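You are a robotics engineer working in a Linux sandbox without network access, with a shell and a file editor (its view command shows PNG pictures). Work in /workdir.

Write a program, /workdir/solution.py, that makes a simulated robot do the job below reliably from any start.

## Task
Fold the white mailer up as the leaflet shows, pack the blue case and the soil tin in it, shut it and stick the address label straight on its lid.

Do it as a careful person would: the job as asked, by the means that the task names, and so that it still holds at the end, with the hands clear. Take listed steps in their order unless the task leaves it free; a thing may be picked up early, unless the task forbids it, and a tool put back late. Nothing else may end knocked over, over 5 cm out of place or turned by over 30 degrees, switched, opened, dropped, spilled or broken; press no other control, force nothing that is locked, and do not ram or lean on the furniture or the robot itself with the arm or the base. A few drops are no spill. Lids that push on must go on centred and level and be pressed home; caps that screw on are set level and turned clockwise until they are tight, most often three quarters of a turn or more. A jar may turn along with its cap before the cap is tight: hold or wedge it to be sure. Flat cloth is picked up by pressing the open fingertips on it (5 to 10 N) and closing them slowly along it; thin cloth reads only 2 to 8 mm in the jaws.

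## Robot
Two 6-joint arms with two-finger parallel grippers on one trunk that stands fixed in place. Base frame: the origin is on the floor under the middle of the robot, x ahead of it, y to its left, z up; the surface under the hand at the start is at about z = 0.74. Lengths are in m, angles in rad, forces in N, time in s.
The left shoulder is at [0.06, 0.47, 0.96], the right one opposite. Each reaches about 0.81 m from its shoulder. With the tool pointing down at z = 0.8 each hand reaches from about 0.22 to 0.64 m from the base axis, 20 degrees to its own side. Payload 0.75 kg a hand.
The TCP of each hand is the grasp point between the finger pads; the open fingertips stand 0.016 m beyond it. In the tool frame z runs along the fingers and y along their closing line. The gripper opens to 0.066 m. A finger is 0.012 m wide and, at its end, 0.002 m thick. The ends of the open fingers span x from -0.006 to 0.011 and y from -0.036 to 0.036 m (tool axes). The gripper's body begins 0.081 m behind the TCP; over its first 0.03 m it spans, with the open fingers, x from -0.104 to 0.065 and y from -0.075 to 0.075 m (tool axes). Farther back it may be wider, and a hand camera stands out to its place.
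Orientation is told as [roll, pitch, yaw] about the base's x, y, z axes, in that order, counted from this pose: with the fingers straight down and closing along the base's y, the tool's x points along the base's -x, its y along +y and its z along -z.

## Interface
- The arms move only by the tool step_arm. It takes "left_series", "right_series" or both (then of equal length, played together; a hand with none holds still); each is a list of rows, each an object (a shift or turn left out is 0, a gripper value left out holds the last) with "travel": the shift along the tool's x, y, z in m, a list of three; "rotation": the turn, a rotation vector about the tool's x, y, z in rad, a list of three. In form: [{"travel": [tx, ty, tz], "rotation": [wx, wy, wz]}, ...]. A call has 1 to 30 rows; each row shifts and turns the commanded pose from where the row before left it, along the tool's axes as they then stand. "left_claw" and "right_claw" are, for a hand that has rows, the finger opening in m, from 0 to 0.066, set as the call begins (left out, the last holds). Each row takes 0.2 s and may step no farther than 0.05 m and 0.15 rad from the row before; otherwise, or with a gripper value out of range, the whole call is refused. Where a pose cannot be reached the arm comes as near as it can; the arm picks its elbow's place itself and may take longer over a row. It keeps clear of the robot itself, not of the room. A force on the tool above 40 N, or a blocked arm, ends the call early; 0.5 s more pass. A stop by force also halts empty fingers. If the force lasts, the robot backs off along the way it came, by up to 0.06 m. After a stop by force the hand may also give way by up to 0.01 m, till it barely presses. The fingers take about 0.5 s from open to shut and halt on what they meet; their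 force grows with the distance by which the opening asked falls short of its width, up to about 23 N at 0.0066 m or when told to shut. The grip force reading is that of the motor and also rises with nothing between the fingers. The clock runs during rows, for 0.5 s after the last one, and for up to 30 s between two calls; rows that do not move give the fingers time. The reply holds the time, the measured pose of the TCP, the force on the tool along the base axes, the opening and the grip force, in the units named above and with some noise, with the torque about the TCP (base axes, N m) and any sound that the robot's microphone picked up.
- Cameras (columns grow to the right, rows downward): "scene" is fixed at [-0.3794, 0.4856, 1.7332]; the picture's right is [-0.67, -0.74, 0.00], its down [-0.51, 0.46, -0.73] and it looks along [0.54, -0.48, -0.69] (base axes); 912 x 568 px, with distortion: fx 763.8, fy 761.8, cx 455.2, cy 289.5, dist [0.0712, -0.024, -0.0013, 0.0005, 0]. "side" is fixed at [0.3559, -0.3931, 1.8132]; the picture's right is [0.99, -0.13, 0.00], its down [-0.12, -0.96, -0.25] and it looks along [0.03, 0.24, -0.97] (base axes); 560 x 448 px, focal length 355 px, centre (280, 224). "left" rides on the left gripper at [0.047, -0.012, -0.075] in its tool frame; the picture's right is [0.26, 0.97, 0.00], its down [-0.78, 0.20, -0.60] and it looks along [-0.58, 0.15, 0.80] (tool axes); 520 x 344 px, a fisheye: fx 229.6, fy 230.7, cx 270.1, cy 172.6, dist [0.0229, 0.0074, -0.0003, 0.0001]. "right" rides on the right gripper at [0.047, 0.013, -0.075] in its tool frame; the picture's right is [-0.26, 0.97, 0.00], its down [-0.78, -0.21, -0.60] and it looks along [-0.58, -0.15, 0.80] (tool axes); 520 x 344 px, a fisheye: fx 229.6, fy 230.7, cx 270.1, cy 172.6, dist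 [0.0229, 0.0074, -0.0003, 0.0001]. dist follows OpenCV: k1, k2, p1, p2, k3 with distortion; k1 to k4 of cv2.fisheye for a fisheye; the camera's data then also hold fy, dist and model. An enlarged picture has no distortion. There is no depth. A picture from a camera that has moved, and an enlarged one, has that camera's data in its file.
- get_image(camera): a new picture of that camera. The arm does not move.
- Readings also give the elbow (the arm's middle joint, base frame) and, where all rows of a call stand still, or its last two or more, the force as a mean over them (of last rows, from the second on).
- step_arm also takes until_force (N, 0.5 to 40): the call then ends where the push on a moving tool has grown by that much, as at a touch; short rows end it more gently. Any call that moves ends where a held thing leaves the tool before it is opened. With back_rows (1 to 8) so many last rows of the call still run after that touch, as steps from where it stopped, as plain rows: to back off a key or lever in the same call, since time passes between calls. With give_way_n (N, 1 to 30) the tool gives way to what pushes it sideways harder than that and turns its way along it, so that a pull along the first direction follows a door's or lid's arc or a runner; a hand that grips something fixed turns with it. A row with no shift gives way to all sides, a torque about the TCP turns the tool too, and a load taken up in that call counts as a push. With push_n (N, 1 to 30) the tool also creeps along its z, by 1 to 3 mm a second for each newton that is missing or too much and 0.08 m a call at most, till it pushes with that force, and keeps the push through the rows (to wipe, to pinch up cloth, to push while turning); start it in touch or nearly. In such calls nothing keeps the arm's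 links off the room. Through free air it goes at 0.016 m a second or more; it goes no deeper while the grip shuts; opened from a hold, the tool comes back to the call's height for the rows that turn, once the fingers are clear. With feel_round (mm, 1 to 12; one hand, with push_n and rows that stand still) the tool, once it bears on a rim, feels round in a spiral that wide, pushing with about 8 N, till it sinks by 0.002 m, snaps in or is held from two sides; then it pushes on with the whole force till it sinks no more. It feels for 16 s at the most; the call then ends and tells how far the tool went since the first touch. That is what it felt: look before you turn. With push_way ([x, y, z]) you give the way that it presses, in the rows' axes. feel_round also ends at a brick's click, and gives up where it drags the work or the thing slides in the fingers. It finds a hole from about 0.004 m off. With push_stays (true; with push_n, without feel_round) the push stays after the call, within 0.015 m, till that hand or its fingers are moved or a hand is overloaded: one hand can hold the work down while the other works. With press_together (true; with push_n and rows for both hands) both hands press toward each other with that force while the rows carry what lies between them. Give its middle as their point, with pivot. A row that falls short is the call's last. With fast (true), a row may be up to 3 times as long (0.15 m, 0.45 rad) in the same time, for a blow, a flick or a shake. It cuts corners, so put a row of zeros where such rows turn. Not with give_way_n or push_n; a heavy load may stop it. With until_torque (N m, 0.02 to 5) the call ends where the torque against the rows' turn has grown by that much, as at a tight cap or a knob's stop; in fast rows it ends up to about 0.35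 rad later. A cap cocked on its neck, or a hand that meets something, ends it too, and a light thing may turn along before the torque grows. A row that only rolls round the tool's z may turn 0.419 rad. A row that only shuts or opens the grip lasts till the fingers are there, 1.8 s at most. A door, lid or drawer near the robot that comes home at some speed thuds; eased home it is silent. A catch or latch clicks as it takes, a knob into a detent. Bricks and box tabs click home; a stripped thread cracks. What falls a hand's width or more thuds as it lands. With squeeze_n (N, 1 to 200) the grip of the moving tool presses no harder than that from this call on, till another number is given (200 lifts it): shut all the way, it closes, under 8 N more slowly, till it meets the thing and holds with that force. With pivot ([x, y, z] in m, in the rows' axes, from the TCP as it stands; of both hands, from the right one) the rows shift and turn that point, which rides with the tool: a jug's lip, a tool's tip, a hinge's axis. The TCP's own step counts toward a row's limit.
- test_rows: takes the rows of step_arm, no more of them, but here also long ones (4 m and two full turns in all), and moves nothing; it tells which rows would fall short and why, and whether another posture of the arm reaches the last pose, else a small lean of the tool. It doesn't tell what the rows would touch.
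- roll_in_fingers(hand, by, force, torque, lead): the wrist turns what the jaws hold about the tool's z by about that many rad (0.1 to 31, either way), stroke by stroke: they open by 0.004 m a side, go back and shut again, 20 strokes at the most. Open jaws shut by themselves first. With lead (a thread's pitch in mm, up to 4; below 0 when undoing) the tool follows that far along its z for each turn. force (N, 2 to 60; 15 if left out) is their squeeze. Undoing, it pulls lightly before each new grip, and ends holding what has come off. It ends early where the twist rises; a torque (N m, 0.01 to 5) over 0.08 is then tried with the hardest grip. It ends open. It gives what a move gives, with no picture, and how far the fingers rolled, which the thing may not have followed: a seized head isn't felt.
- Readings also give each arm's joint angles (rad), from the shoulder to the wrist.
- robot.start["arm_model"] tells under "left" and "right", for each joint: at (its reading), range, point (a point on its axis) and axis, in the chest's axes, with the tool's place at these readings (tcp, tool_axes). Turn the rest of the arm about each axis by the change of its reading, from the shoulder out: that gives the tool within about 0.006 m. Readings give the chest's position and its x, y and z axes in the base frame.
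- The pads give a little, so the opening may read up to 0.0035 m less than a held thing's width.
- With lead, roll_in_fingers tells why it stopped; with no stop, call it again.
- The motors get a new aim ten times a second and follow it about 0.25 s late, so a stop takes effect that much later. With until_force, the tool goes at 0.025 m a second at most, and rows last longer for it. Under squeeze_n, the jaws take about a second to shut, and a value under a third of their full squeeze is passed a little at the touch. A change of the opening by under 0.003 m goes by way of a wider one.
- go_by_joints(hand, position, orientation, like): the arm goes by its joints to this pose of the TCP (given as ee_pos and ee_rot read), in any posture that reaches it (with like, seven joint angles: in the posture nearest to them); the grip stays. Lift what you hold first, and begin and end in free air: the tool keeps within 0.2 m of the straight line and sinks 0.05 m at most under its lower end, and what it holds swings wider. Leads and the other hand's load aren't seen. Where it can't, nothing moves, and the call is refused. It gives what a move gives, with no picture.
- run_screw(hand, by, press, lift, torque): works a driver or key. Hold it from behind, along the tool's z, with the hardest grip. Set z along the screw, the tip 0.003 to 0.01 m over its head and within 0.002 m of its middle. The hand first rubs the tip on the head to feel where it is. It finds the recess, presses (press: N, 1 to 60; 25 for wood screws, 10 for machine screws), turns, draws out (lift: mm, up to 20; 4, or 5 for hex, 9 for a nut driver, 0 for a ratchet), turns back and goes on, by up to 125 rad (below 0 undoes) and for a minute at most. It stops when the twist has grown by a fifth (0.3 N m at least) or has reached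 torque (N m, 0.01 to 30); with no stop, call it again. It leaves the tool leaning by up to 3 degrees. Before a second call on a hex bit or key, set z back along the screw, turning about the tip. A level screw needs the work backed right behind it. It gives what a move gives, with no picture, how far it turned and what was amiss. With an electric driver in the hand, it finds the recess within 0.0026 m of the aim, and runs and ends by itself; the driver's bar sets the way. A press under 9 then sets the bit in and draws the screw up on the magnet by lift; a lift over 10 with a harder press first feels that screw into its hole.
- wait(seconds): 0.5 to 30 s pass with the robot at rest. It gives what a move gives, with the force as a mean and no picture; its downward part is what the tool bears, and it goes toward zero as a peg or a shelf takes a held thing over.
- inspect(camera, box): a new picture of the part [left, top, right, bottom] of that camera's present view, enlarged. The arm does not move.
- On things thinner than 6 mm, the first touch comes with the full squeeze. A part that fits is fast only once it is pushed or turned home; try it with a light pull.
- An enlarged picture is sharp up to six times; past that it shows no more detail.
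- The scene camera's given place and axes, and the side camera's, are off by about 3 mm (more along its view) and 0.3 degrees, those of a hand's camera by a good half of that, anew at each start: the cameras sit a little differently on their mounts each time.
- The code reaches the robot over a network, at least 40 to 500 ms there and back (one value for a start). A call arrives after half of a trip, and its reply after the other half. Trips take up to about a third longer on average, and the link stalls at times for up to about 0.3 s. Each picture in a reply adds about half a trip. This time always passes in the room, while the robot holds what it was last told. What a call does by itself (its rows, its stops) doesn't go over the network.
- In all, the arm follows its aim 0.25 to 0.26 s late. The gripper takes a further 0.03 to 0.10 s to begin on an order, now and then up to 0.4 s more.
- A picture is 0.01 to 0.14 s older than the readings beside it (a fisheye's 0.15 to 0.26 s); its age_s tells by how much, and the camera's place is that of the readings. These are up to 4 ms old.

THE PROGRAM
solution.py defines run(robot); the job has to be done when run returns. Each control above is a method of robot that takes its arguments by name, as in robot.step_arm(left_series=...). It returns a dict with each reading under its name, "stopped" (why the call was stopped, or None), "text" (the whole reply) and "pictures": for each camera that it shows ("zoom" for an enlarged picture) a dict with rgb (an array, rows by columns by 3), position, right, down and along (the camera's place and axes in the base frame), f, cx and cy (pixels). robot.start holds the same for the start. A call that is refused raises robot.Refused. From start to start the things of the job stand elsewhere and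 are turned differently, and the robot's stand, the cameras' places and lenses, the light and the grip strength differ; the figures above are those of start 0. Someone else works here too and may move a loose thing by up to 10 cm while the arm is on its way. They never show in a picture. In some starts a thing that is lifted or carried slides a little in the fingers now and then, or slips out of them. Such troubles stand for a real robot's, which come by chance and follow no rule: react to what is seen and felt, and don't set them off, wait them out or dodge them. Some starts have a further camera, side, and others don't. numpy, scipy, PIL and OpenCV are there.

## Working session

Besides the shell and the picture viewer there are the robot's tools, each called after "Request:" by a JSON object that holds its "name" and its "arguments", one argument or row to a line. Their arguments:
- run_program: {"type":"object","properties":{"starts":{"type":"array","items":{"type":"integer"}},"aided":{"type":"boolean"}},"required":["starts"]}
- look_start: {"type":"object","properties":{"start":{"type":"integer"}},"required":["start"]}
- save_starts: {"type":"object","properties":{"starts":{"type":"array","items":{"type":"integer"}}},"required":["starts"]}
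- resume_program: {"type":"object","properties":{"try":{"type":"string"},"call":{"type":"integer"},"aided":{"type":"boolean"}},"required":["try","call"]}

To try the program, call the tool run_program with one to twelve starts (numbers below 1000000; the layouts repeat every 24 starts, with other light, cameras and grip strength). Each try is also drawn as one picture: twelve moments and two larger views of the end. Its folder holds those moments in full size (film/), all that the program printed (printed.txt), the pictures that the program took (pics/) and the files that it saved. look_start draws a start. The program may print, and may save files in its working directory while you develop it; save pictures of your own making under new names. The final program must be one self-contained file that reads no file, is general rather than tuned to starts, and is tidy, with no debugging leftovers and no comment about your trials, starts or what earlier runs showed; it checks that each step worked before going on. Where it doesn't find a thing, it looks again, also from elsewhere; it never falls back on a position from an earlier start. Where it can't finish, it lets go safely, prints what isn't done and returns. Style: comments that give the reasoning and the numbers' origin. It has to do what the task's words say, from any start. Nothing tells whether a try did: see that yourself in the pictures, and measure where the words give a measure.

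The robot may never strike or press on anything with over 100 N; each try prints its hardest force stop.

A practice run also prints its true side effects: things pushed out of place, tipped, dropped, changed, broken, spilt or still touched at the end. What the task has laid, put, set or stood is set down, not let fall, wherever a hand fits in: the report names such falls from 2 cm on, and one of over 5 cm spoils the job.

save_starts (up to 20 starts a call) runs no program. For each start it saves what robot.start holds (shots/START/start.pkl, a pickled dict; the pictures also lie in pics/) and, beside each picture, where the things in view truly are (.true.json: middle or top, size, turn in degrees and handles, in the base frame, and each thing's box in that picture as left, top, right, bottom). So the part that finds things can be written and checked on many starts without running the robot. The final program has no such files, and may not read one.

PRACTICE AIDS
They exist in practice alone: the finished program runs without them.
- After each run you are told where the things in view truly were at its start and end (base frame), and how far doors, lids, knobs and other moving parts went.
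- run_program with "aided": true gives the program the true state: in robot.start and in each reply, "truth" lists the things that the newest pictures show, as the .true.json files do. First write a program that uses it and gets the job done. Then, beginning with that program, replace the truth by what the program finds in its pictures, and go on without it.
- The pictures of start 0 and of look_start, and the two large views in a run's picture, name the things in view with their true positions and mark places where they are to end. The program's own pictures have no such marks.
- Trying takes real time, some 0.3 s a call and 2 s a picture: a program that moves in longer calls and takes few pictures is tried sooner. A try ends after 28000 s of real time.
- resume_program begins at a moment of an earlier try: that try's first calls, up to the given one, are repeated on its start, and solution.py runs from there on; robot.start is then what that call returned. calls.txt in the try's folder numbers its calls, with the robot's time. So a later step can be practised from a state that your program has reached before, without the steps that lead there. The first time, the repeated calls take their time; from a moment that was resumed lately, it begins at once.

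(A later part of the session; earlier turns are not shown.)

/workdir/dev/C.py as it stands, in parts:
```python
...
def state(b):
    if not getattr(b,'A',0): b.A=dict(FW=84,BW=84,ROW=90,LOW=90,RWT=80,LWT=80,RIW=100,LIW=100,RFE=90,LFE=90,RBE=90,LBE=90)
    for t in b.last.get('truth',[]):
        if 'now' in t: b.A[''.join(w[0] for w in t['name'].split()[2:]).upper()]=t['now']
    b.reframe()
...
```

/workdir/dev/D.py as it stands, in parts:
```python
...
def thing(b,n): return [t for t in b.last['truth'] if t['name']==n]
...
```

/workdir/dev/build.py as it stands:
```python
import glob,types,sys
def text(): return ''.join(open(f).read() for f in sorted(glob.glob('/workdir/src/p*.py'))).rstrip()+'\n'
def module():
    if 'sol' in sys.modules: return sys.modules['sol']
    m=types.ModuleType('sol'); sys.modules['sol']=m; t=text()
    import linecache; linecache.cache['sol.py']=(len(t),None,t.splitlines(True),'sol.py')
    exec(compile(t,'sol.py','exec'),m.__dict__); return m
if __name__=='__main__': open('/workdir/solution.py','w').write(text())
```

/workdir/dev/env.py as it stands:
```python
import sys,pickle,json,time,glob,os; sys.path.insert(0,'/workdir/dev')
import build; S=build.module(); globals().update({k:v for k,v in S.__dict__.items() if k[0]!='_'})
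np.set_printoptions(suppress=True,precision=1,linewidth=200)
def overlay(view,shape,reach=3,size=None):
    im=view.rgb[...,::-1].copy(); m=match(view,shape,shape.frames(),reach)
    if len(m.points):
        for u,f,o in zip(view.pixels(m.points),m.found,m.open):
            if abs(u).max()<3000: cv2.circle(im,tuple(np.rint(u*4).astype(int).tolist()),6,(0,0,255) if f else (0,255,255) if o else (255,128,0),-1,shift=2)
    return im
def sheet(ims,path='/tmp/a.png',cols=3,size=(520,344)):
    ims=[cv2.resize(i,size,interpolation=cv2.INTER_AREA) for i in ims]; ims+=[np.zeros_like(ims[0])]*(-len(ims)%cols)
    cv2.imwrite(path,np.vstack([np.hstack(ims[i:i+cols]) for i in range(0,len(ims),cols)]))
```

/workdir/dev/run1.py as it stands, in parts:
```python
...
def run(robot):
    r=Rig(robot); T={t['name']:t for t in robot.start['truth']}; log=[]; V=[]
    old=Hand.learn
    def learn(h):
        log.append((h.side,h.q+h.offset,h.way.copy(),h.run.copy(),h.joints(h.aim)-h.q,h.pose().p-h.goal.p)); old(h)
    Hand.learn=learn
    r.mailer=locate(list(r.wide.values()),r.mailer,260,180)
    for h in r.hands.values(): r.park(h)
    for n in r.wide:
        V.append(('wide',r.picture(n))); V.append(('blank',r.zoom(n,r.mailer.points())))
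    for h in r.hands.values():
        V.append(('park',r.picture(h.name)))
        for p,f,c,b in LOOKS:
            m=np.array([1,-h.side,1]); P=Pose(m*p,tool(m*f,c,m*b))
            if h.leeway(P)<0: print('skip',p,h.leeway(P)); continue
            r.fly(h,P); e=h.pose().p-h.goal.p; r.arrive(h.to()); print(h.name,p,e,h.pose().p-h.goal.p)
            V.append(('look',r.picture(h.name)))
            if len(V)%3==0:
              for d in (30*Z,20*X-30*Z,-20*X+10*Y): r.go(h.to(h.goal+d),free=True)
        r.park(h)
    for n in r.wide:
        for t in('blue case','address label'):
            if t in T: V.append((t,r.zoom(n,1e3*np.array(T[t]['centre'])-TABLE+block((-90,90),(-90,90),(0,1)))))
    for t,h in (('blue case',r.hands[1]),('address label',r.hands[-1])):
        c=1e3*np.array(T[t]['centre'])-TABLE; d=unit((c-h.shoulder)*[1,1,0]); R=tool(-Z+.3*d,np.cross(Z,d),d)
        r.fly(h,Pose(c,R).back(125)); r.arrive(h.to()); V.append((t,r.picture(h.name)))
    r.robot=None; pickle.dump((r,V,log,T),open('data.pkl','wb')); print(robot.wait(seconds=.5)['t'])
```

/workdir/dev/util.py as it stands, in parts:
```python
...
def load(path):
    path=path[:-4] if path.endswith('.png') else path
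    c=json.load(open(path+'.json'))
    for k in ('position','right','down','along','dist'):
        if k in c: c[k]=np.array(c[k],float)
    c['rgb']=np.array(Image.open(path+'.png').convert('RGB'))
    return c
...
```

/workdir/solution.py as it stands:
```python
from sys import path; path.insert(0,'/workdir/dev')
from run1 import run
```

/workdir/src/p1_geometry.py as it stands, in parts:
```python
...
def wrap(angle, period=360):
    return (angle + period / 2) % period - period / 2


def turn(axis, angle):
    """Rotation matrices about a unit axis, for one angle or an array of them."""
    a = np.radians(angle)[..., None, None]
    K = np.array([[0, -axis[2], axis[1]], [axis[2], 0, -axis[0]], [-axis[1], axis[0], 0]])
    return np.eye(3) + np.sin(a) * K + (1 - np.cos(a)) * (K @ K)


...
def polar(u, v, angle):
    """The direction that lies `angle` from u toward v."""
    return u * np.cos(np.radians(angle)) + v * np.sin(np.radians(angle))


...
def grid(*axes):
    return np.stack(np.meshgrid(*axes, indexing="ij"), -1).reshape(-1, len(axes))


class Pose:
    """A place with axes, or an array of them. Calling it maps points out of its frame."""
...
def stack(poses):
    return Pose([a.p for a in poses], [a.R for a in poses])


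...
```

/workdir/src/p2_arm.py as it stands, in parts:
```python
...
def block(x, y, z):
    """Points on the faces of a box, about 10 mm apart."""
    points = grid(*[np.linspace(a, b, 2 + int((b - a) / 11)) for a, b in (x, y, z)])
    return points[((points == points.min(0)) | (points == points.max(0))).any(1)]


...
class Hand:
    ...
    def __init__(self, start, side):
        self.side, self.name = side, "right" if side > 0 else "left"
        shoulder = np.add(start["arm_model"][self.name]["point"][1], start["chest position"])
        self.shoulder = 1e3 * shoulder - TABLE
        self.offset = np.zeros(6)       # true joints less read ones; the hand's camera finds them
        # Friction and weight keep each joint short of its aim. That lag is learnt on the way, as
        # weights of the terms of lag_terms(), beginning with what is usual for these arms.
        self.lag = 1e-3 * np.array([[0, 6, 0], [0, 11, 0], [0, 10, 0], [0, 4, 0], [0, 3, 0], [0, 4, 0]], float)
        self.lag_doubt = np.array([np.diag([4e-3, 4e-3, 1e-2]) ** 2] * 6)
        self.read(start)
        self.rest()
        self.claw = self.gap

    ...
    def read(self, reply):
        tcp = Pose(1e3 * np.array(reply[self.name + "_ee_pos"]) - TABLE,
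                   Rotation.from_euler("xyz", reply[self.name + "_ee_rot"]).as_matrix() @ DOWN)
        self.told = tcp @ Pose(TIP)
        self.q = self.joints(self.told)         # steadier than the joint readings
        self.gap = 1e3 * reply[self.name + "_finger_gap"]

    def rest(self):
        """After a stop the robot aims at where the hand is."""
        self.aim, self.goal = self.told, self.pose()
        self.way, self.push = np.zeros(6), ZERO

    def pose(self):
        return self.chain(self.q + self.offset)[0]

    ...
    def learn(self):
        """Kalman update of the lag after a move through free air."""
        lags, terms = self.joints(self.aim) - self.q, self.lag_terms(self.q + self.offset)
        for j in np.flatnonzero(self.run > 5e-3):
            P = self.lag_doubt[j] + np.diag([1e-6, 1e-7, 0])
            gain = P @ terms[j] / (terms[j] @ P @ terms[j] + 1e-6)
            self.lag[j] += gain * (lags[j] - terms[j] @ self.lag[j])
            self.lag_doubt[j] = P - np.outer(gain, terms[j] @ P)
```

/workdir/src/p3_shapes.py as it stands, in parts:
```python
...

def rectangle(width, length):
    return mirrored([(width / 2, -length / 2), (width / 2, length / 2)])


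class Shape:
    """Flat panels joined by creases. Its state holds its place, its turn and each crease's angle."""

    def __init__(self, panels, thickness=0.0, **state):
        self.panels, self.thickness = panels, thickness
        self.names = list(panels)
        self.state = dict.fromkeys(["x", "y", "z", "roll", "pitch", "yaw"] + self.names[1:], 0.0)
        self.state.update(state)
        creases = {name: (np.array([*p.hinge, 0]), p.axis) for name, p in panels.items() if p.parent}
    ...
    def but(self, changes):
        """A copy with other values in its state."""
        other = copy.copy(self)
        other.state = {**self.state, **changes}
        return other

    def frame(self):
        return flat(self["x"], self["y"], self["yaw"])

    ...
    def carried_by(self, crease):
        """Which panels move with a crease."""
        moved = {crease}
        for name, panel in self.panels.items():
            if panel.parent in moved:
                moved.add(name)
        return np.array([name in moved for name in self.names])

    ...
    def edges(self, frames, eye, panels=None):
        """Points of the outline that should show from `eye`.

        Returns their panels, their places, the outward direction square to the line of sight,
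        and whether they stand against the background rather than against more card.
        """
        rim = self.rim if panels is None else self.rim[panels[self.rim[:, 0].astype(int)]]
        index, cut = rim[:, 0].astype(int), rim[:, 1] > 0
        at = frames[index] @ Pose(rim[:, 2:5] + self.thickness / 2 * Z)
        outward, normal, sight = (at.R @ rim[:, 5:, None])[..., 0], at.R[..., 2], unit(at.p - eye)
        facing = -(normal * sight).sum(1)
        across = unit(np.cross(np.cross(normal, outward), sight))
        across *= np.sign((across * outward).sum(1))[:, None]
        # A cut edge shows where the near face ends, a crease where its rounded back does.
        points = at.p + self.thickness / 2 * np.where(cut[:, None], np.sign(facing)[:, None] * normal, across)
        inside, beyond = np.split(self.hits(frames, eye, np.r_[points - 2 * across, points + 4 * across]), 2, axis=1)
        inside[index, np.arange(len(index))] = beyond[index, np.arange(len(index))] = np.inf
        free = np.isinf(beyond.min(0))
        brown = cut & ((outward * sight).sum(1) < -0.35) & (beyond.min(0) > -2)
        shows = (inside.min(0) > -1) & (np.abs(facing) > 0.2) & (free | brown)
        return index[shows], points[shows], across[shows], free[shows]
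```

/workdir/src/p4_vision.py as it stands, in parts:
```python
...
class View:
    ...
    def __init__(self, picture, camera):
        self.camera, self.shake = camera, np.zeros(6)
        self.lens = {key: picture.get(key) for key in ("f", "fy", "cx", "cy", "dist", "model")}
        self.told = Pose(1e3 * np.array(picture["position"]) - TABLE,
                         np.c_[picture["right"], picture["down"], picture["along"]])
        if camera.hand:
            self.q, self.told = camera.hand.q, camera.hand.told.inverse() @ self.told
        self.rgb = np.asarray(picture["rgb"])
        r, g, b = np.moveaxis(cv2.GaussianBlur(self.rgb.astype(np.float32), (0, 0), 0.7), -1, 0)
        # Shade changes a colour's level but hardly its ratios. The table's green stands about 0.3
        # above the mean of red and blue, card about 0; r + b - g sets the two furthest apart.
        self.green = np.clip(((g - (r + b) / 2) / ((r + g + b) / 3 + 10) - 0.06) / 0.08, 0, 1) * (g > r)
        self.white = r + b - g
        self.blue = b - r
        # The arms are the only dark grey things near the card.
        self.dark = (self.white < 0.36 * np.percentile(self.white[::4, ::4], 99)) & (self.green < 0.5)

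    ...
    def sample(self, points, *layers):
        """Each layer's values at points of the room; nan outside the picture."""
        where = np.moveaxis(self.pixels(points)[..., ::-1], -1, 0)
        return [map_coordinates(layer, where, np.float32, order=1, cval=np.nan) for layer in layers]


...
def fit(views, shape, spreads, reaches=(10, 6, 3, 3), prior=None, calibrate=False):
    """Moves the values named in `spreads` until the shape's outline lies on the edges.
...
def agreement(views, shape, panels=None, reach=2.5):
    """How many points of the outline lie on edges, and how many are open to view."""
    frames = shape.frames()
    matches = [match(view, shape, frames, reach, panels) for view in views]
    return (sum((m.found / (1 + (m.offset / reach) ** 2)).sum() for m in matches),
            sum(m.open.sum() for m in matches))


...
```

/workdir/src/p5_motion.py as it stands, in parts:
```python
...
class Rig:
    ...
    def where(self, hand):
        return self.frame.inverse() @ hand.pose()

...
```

```bash
cd /workdir
python - <<'E'
t=open('/workdir/src/p2_arm.py').read()
t=t.replace('''        self.lag = 1e-3 * np.array([[0, 6, 0], [0, 11, 0], [0, 10, 0], [0, 4, 0], [0, 3, 0], [0, 4, 0]], float)
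        self.lag_doubt = np.array([np.diag([4e-3, 4e-3, 1e-2]) ** 2] * 6)
''','''        self.lag = 1e-3 * np.array([[0, 5, 0], [0, 11, 16], [0, 10, 9], [0, 3, 25], [0, 3, 14], [0, 5, 0]], float)
        self.lag_doubt = np.array([np.diag([2e-3, 3e-3, 8e-3]) ** 2] * 6)
''')
t=t.replace('''        """After a stop the robot aims at where the hand is."""
        self.aim, self.goal = self.told, self.pose()
''','''        """At the start and after a stop the robot aims at about where the hand is."""
        self.aim, self.goal, self.aim_known = self.told, self.pose(), False
''')
t=t.replace('''        for j in np.flatnonzero(self.run > 5e-3):
            P = self.lag_doubt[j] + np.diag([1e-6, 1e-7, 0])
            gain = P @ terms[j] / (terms[j] @ P @ terms[j] + 1e-6)''','''        for j in np.flatnonzero((self.run > 3e-3) & self.aim_known):
            P = self.lag_doubt[j] + np.diag([7e-4, 3e-4, 0]) ** 2
            gain = P @ terms[j] / (terms[j] @ P @ terms[j] + 1.5e-3 ** 2)''')
open('/workdir/src/p2_arm.py','w').write(t)

t=open('/workdir/src/p3_shapes.py').read()
t=t.replace('''        # A cut edge shows where the near face ends, a crease where its rounded back does.
        points = at.p + self.thickness / 2 * np.where(cut[:, None], np.sign(facing)[:, None] * normal, across)
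''','''        # A cut edge shows where the near face ends, a crease where its rounded back does; both
        # look 0.7 mm smaller than they are.
        points = at.p + self.thickness / 2 * np.where(cut[:, None], np.sign(facing)[:, None] * normal, across)
        points -= 0.7 * outward
''')
a=t.index('def rectangle'); b=t.index('class Shape')
t=t[:a]+t[b:]
t+='''def rectangle(width, length, sign=1):
    """Points round a rectangle, with the direction in which it grows brighter (sign 1: inward)."""
    sides = [(u * half + v * t, -sign * u) for u, v, half, span in ((X, Y, width / 2, length / 2), (Y, X, length / 2, width / 2))
             for t in np.arange(2 - span, span - 1)]
    return np.array(sides + [(-p, -n) for p, n in sides])[..., :2]


class Thing:
    """A loose thing, known by the outline of its top in one colour layer of the pictures."""

    def __init__(self, name, size, layer, outline, base):
        self.name, self.size, self.layer, self.outline = name, np.array(size), layer, outline
        self.frame = Pose(base * Z)         # under its middle
        self.round = layer == "grey"
        self.placed = False

    def points(self):
        return self.frame(block(*[(-half, half) for half in self.size[:2] / 2], (0, self.size[2])))


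BOARD, FEEDER = 8.0, 75.0       # heights of the board under the case and the tin, and of the label feeder


def loose_things():
    """The case has a blue frame round a white sticker; the grey tin shows only by its circle."""
    circle = np.array([(22 * polar(X, Y, a), polar(X, Y, a)) for a in range(0, 360, 3)])[..., :2]
    return (Thing("blue case", (100, 34, 18), "blue", np.r_[rectangle(100, 34), rectangle(87, 24, -1)], BOARD),
            Thing("soil tin", (44, 44, 18), "grey", circle, BOARD),
            Thing("address label", (70, 85, 0), "red", rectangle(70, 85), FEEDER))


'''
open('/workdir/src/p3_shapes.py','w').write(t)

t=open('/workdir/src/p4_vision.py').read()
t=t.replace('''        self.blue = b - r
''','''        self.layers = {"blue": 2 * (b - r) / (b + r + 40), "red": np.log(r + 30), "grey": 3 * np.log(r + g + b + 90)}
''')
t+='''def scan(views, shape, crease, angles):
    """Sets a crease to that of the angles at which the panels it carries fit best."""
    scores = []
    for angle in angles:
        found, shown = agreement(views, shape.but({crease: angle}), shape.carried_by(crease), 4)
        scores.append(found - 0.4 * shown - abs(angle - shape[crease]) / 20)
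    shape.state[crease] = float(angles[np.argmax(scores)])


def spot(views, thing, centre, span, base):
    """Where the thing's top shows best within `span` of a centre, if it stands at height `base`.

    Each picture is laid onto the plane of that top. The score is the mean agreement, up to 1,
    between the directions of the slopes there and those of the outline, in the pictures that see
    it best. A round thing may be lighter or darker than what lies behind, so its directions count
    with doubled angles. Returns the score and the thing's frame.
    """
    cell, half = 1.5, 38
    axis = cell * np.arange(-int(span / cell) - half, int(span / cell) + half + 1)
    plane = grid(centre[0] + axis, centre[1] + axis, [base + thing.size[2]]).reshape(len(axis), len(axis), 3)
    power, fields = 1 + thing.round, []
    for view in views:
        pixel = np.linalg.norm(view.pose().p - plane[len(axis) // 2, len(axis) // 2]) / view.lens["f"]
        layer = cv2.GaussianBlur(view.layers[thing.layer], (0, 0), max(0.5 * cell / pixel, 0.3))
        slope = np.nan_to_num(np.tensordot([1, 1j], np.gradient(view.sample(plane, layer)[0]), 1))
        field = (slope / (np.abs(slope) + 0.03)) ** power
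        fields.append(np.stack([field.real, field.imag], -1).astype(np.float32))

    def template(yaw):
        points, normals = (thing.outline @ [1, 1j] * np.exp(1j * np.radians(yaw))).T
        drawn = np.zeros((2 * half + 1, 2 * half + 1), complex)
        np.add.at(drawn, tuple(np.rint(np.array([points.real, points.imag]) / cell + half).astype(int)), normals ** power)
        return cv2.GaussianBlur(np.stack([drawn.real, drawn.imag], -1).astype(np.float32), (0, 0), 0.6) / len(points)

    total, best = sum(fields), (-np.inf,)
    for yaw in [0] if thing.round else range(0, 180, 2):
        _, score, _, (j, i) = cv2.minMaxLoc(cv2.matchTemplate(total, template(yaw), cv2.TM_CCORR))
        best = max(best, (score, i, j, yaw))
    _, i, j, yaw = best
    scores = [(field[i:i + 2 * half + 1, j:j + 2 * half + 1] * template(yaw)).sum() for field in fields]
    return np.mean(sorted(scores)[-2:]), Pose((*plane[i + half, j + half, :2], base), turn(Z, yaw))


'''
open('/workdir/src/p4_vision.py','w').write(t)
E
cat > /tmp/t5.py <<'E'
import sys; sys.path.insert(0,'/workdir/dev')
from env import *
for k in (3,15,13):
    r,V,log,T=pickle.load(open(f'runs/077_start{k}/data.pkl','rb'))
    for n,v in V:
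        R,G,B=np.moveaxis(cv2.GaussianBlur(v.rgb.astype(np.float32),(0,0),.7),-1,0); v.layers={"blue": 2 * (B-R) / (B+R+ 40), "red": np.log(R + 30), "grey": 3 * np.log(R+G+B + 90)}
    U=[v for n,v in V if n in('blank','park','look')]; m=r.mailer
    fit([v for v in U if not v.camera.hand],m,dict(x=30,y=30,yaw=10))
    fit(U,m,dict(x=10,y=10,yaw=2),(40,30,20,12,8,5,3,3,2),calibrate=True)
    for th in loose_things():
        w=T[th.name]; c=1e3*np.array(w['centre']); key='address label' if 'label' in th.name else 'blue case'
        def rep(tag,views,cen,span):
            t=time.time(); s,f=spot(views,th,cen,span,th.frame.p[2]); print(f' {tag} {s:.2f}',f.p[:2]-c[:2],round(wrap(np.degrees(np.arctan2(f.R[1,0],f.R[0,0]))-w['yaw'],180))*(not th.round),end='' if span<200 else f' {time.time()-t:.1f}s')
        print(k,th.name,end='')
        cen=(430,330 if key[0]=='a' else -300)
        rep('all',[v for n,v in V if n in('wide','park','look')]+list(r.wide.values()),cen,300)
        rep('noside',[v for n,v in V+[('wide',r.wide['scene'])] if n in('wide','park','look') and v.camera is not r.cameras['side']],cen,300)
        for n,v in V:
            if n==key: rep('|',[v],c,100)
        print()
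E
python /tmp/t5.py
```

```text
3 blue caseTraceback (most recent call last):
  File "/tmp/t5.py", line 16, in <module>
    rep('all',[v for n,v in V if n in('wide','park','look')]+list(r.wide.values()),cen,300)
    ~~~^^^^^^^^^^^^^^^^^^^^^^^^^^^^^^^^^^^^^^^^^^^^^^^^^^^^^^^^^^^^^^^^^^^^^^^^^^^^^^^^^^^^
  File "/tmp/t5.py", line 13, in rep
    t=time.time(); s,f=spot(views,th,cen,span,th.frame.p[2]); print(f' {tag} {s:.2f}',f.p[:2]-c[:2],round(wrap(np.degrees(np.arctan2(f.R[1,0],f.R[0,0]))-w['yaw'],180))*(not th.round),end='' if span<200 else f' {time.time()-t:.1f}s')
                       ~~~~^^^^^^^^^^^^^^^^^^^^^^^^^^^^^^^^^
  File "sol.py", line 671, in spot
    layer = cv2.GaussianBlur(view.layers[thing.layer], (0, 0), max(0.5 * cell / pixel, 0.3))
                             ^^^^^^^^^^^
AttributeError: 'View' object has no attribute 'layers'
```

```bash
cd /workdir; ls -la src dev; wc -l src/*.py dev/*.py
```

```text
dev:
total 136
drwxr-xr-x 3 agent agent  4096 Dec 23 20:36 .
drwxr-xr-x 8 agent agent  4096 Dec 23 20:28 ..
-rw-r--r-- 1 agent agent  6827 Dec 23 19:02 B.py
-rw-r--r-- 1 agent agent  7418 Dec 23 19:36 C.py
-rw-r--r-- 1 agent agent  2197 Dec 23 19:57 D.py
-rw-r--r-- 1 agent agent  5631 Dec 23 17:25 L.py
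drwxr-xr-x 2 agent agent  4096 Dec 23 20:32 __pycache__
-rw-r--r-- 1 agent agent  4433 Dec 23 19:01 arm.py
-rw-r--r-- 1 agent agent 11921 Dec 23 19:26 bot.py
-rw-r--r-- 1 agent agent   479 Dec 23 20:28 build.py
-rw-r--r-- 1 agent agent   872 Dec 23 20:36 env.py
-rw-r--r-- 1 agent agent  3569 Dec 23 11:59 fit0.py
-rw-r--r-- 1 agent agent  7280 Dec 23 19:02 fold.py
-rw-r--r-- 1 agent agent  4348 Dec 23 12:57 geo.py
-rw-r--r-- 1 agent agent  2027 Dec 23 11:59 kin0.py
-rw-r--r-- 1 agent agent 18004 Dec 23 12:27 klog.txt
-rw-r--r-- 1 agent agent  2357 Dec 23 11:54 lib0.py
-rw-r--r-- 1 agent agent  2102 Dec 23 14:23 opt.py
-rw-r--r-- 1 agent agent   843 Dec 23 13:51 p.py
-rw-r--r-- 1 agent agent  1972 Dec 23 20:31 run1.py
-rw-r--r-- 1 agent agent  1793 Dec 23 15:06 seq.py
-rw-r--r-- 1 agent agent  1216 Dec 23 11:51 util.py

src:
total 64
drwxr-xr-x 2 agent agent  4096 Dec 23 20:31 .
drwxr-xr-x 8 agent agent  4096 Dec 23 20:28 ..
-rw-r--r-- 1 agent agent  4688 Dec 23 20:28 p1_geometry.py
-rw-r--r-- 1 agent agent  7425 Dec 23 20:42 p2_arm.py
-rw-r--r-- 1 agent agent  9713 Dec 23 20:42 p3_shapes.py
-rw-r--r-- 1 agent agent 12616 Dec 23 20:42 p4_vision.py
-rw-r--r-- 1 agent agent  9601 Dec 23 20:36 p5_motion.py
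   138 src/p1_geometry.py
   137 src/p2_arm.py
   185 src/p3_shapes.py
   230 src/p4_vision.py
   183 src/p5_motion.py
   105 dev/B.py
   101 dev/C.py
    23 dev/D.py
    96 dev/L.py
   108 dev/arm.py
   211 dev/bot.py
     8 dev/build.py
    12 dev/env.py
    58 dev/fit0.py
   121 dev/fold.py
    72 dev/geo.py
    37 dev/kin0.py
    48 dev/lib0.py
    36 dev/opt.py
    15 dev/p.py
    31 dev/run1.py
    36 dev/seq.py
    29 dev/util.py
  2020 total
```

```bash
cd /workdir; cat src/p1*.py src/p2*.py
```

```text
"""Fold the white mailer, pack the blue case and the soil tin, shut it and stick the label on.

Card springs back to about 0.55 of the angle it was folded to, so each flap is first prised off
the table and folded well past its place. The rolled side walls then lock the tray, the things go
in, the lid is creased and steered shut, and the label is laid on and wiped down. The cameras
measure the mailer before and after each step, and a step that did not take is done again.

Lengths are in mm, angles in degrees (joints in rad), forces in N. The room frame is the base
frame with z counted from the table top. The mailer's frame lies in the middle of its floor, with
X along its length and Y toward its lid. A side is +1 for right and -1 for left, both for the
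hands and for the mailer's two ends.
"""
import copy
import itertools
import re
from collections import namedtuple

import cv2
import numpy as np
from scipy.ndimage import map_coordinates
from scipy.spatial import cKDTree
from scipy.spatial.transform import Rotation

X, Y, Z = np.eye(3)
ZERO = np.zeros(3)
TABLE = 740.0 * Z       # the table top in the base frame, from the task
SIDES = (1, -1)


class Setback(Exception):
    """A step went wrong in a way that another try may mend."""


class Stuck(Exception):
    """The job cannot go on."""


# ---------------------------------------------------------------------------------------------
# Geometry
# ---------------------------------------------------------------------------------------------

def unit(v):
    return v / np.linalg.norm(v, axis=-1, keepdims=True)


def wrap(angle, period=360):
    return (angle + period / 2) % period - period / 2


def turn(axis, angle):
    """Rotation matrices about a unit axis, for one angle or an array of them."""
    a = np.radians(angle)[..., None, None]
    K = np.array([[0, -axis[2], axis[1]], [axis[2], 0, -axis[0]], [-axis[1], axis[0], 0]])
    return np.eye(3) + np.sin(a) * K + (1 - np.cos(a)) * (K @ K)


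def rotvec(R):
    return Rotation.from_matrix(R).as_rotvec()


def rotation(w):
    return Rotation.from_rotvec(w).as_matrix()


def polar(u, v, angle):
    """The direction that lies `angle` from u toward v."""
    return u * np.cos(np.radians(angle)) + v * np.sin(np.radians(angle))


def sweep(first, last, step):
    """Even values after `first` up to `last`, no more than `step` apart."""
    return np.linspace(first, last, max(1, int(np.ceil(abs(last - first) / step))) + 1)[1:]


def grid(*axes):
    return np.stack(np.meshgrid(*axes, indexing="ij"), -1).reshape(-1, len(axes))


class Pose:
    """A place with axes, or an array of them. Calling it maps points out of its frame."""

    def __init__(self, p=ZERO, R=np.eye(3)):
        self.p, self.R = np.asarray(p, float), np.asarray(R, float)

    def __call__(self, points):
        points = np.asarray(points, float)
        return points @ np.swapaxes(self.R, -1, -2) + (self.p[..., None, :] if points.ndim > 1 else self.p)

    def __matmul__(self, other):
        return Pose(self.p + (self.R @ other.p[..., None])[..., 0], self.R @ other.R)

    def __add__(self, shift):
        return Pose(self.p + shift, self.R)

    def __getitem__(self, index):
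        return Pose(self.p[index], self.R[index])

    def inverse(self):
        return Pose(R=np.swapaxes(self.R, -1, -2)) @ Pose(-self.p)

    def back(self, distance):
        """Drawn back along its own z, which for a hand is along the fingers."""
        return self + -distance * self.R[..., 2]

    def line(self, other, step, swing):
        """Poses on the straight way to `other`, at most `step` mm and `swing` degrees apart."""
        shift, w = other.p - self.p, rotvec(self.R.T @ other.R)
        parts = sweep(0, 1, 1 / max(np.linalg.norm(shift) / step, np.degrees(np.linalg.norm(w)) / swing, 1))
        return [Pose(self.p + u * shift, self.R @ rotation(u * w)) for u in parts]


def stack(poses):
    return Pose([a.p for a in poses], [a.R for a in poses])


def flat(x, y, yaw):
    """Frames that lie on the table."""
    return Pose(np.stack([x, y, np.zeros_like(x)], -1), turn(Z, yaw))


def about(point, axis, angle):
    R = turn(axis, angle)
    return Pose(point - R @ point, R)


def twist(point, axis):
    """Velocity at the origin and spin of a unit turn about an axis through a point."""
    return np.concatenate([np.cross(point, axis), axis], -1)


def tool(fingers, closing, bulk):
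    """Tool axes from the fingers' direction, their closing line and the side of the bulky mount."""
    z = unit(np.asarray(fingers, float))
    y = unit(closing - z * (z @ closing))
    x = np.cross(y, z)
    return np.c_[x, y, z] if x @ bulk < 0 else np.c_[-x, -y, z]


# ---------------------------------------------------------------------------------------------
# Arms. A hand's pose has the tool's axes and lies in the middle between the fingertips.
# ---------------------------------------------------------------------------------------------

TIP = np.array([2.5, 0.0, 16.0])        # that middle, from the TCP (the task's finger figures)
DOWN = np.diag([-1.0, 1.0, -1.0])       # tool axes at roll = pitch = yaw = 0
# Links, from arm_model. With all joints at zero the arm points straight up.
UPPER_ARM, FOREARM, WRIST = np.array([59.5, 0.0, 300.0]), 300.0, 199.8
JOINT_AXES = (Z, Y, Y, Z, Y, Z)
# The ranges of arm_model, less room for the reading errors, a stretched elbow and a straight wrist.
JOINT_LOW = np.radians([-168, -98, 22, -168, 10, -169])
JOINT_HIGH = np.radians([168, 66, 172, 168, 121, 169])
STIFFNESS = 1e3 * np.array([80, 200, 190, 20, 100, 50])     # N mm per rad, from the sag under load


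def block(x, y, z):
    """Points on the faces of a box, about 10 mm apart."""
    points = grid(*[np.linspace(a, b, 2 + int((b - a) / 11)) for a, b in (x, y, z)])
    return points[((points == points.min(0)) | (points == points.max(0))).any(1)]


# The gripper behind its fingers, measured in the pictures: rail, plate, camera, mount and motor.
GRIPPER = np.vstack([block((-20, 25), (-76, 76), (-99, -73)), block((-35, 32), (-50, 50), (-104, -97)),
                     block((45, 66), (-22, 22), (-94, -71)), block((-110, -35), (-26, 26), (-137, -94)),
                     block((-35, 20), (-22, 22), (-215, -99))]) - TIP
# One finger of the shut gripper: a wedge that grows from 12 x 2 mm to 57 x 26 mm.
FINGER = np.array([(x * min(6 + 0.34 * d, 28.5), y, -d) for d in range(0, 90, 6) for x in (-1, -0.5, 0, 0.5, 1)
                   for y in (0.08 * d, min(2 + 0.47 * d, 26))])


def gripper_points(gap):
    return np.vstack([(FINGER + gap / 2 * Y) * (1, s, 1) for s in SIDES] + [GRIPPER])


def fingertip(place, R, toward, gap):
    """The pose that puts the lowest corner of one fingertip, that toward a direction, at a place."""
    corner = (-6 * np.clip(R[2, 0] / 0.1, -1, 1), np.sign(R[:, 1] @ toward) * (gap / 2 + 1), 0)
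    return Pose(place - R @ corner, R)


Move = namedtuple("Move", "hand poses claw push")


class Hand:
    """One arm: its kinematics, the errors of its readings and what it was last told."""

    def __init__(self, start, side):
        self.side, self.name = side, "right" if side > 0 else "left"
        shoulder = np.add(start["arm_model"][self.name]["point"][1], start["chest position"])
        self.shoulder = 1e3 * shoulder - TABLE
        self.offset = np.zeros(6)       # true joints less read ones; the hand's camera finds them
        # Friction and weight keep each joint short of its aim. That lag is learnt on the way, as
        # weights of the terms of lag_terms(), beginning with what is usual for these arms.
        self.lag = 1e-3 * np.array([[0, 5, 0], [0, 11, 16], [0, 10, 9], [0, 3, 25], [0, 3, 14], [0, 5, 0]], float)
        self.lag_doubt = np.array([np.diag([2e-3, 3e-3, 8e-3]) ** 2] * 6)
        self.read(start)
        self.rest()
        self.claw = self.gap

    def to(self, *poses, claw=None, push=None):
        """A move through poses, with a new opening and a new force to press with, if given."""
        return Move(self, poses, claw, None if push is None else tuple(push))

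    def read(self, reply):
        tcp = Pose(1e3 * np.array(reply[self.name + "_ee_pos"]) - TABLE,
                   Rotation.from_euler("xyz", reply[self.name + "_ee_rot"]).as_matrix() @ DOWN)
        self.told = tcp @ Pose(TIP)
        self.q = self.joints(self.told)         # steadier than the joint readings
        self.gap = 1e3 * reply[self.name + "_finger_gap"]

    def rest(self):
        """At the start and after a stop the robot aims at about where the hand is."""
        self.aim, self.goal, self.aim_known = self.told, self.pose(), False
        self.way, self.push = np.zeros(6), ZERO

    def pose(self):
        return self.chain(self.q + self.offset)[0]

    def chain(self, q):
        """The hand's pose and the joints' twists, for one set of joints or an array of them."""
        frame, twists = Pose(self.shoulder), []
        links = (ZERO, UPPER_ARM, FOREARM * Z, ZERO, ZERO, WRIST * Z + TIP)
        for axis, angle, link in zip(JOINT_AXES, np.moveaxis(np.degrees(q), -1, 0), links):
            frame = frame @ Pose(R=turn(axis, angle))
            twists.append(twist(frame.p, frame.R @ axis))
            frame = frame @ Pose(link)
        return frame, np.stack(twists, -2)

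    def joints(self, pose):
        """Joints for poses, with the elbow up and the wrist bent down."""
        w = pose(-TIP - WRIST * Z) - self.shoulder
        upper, crook = np.linalg.norm(UPPER_ARM), np.arctan2(UPPER_ARM[0], UPPER_ARM[2])
        d = np.clip(np.linalg.norm(w, axis=-1), 10, upper + FOREARM - 1e-3)
        heading, pitch = np.arctan2(w[..., 1], w[..., 0]), np.arctan2(np.hypot(w[..., 0], w[..., 1]), w[..., 2])
        lift = pitch - np.arccos((upper ** 2 + d * d - FOREARM ** 2) / (2 * upper * d)) - crook
        slope = pitch + np.arccos((FOREARM ** 2 + d * d - upper ** 2) / (2 * FOREARM * d))
        M = turn(Y, -np.degrees(slope)) @ turn(Z, -np.degrees(heading)) @ pose.R
        return np.stack([heading, lift, slope - lift, np.arctan2(M[..., 1, 2], M[..., 0, 2]),
                         np.arccos(np.clip(M[..., 2, 2], -1, 1)), np.arctan2(M[..., 2, 1], -M[..., 2, 0])], -1)

    def leeway(self, pose):
        """Degrees to the nearest joint limit; below zero a pose is out of reach."""
        q = self.joints(pose)
        return np.degrees(np.minimum(q - JOINT_LOW, JOINT_HIGH - q).min(-1))

    def torques(self, q, point, force):
        """What the joints bear for a force at a point of the hand, in N mm."""
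        pose, twists = self.chain(q)
        return twists @ np.r_[force, np.cross(pose(point), force)]

    def lag_terms(self, q):
        """For each joint: a constant, the way it last moved, and the lever of the hand's weight."""
        return np.c_[np.ones(6), self.way, self.torques(q, -110 * Z, Z) / 400]

    def aims(self, path, pushes):
        """What to command so that the soft joints follow a path and press with given forces."""
        at, aims = self.q + self.offset, []
        self.run = np.zeros(6)          # how far each joint has gone one way
        for q, push in zip(path, pushes):
            moves = np.abs(q - at) > 7e-4
            way = np.where(moves, np.sign(q - at), self.way)
            self.run = np.where(way == self.way, self.run, 0) + moves * np.abs(q - at)
            self.way, at = way, np.where(moves, q, at)
            lead = (self.lag * self.lag_terms(q)).sum(1) + self.torques(q, ZERO, push) / STIFFNESS
            aims.append(self.chain(q - self.offset + lead)[0])
        return aims

    def learn(self):
        """Kalman update of the lag after a move through free air."""
        lags, terms = self.joints(self.aim) - self.q, self.lag_terms(self.q + self.offset)
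        for j in np.flatnonzero((self.run > 3e-3) & self.aim_known):
            P = self.lag_doubt[j] + np.diag([7e-4, 3e-4, 0]) ** 2
            gain = P @ terms[j] / (terms[j] @ P @ terms[j] + 1.5e-3 ** 2)
            self.lag[j] += gain * (lags[j] - terms[j] @ self.lag[j])
            self.lag_doubt[j] = P - np.outer(gain, terms[j] @ P)
```

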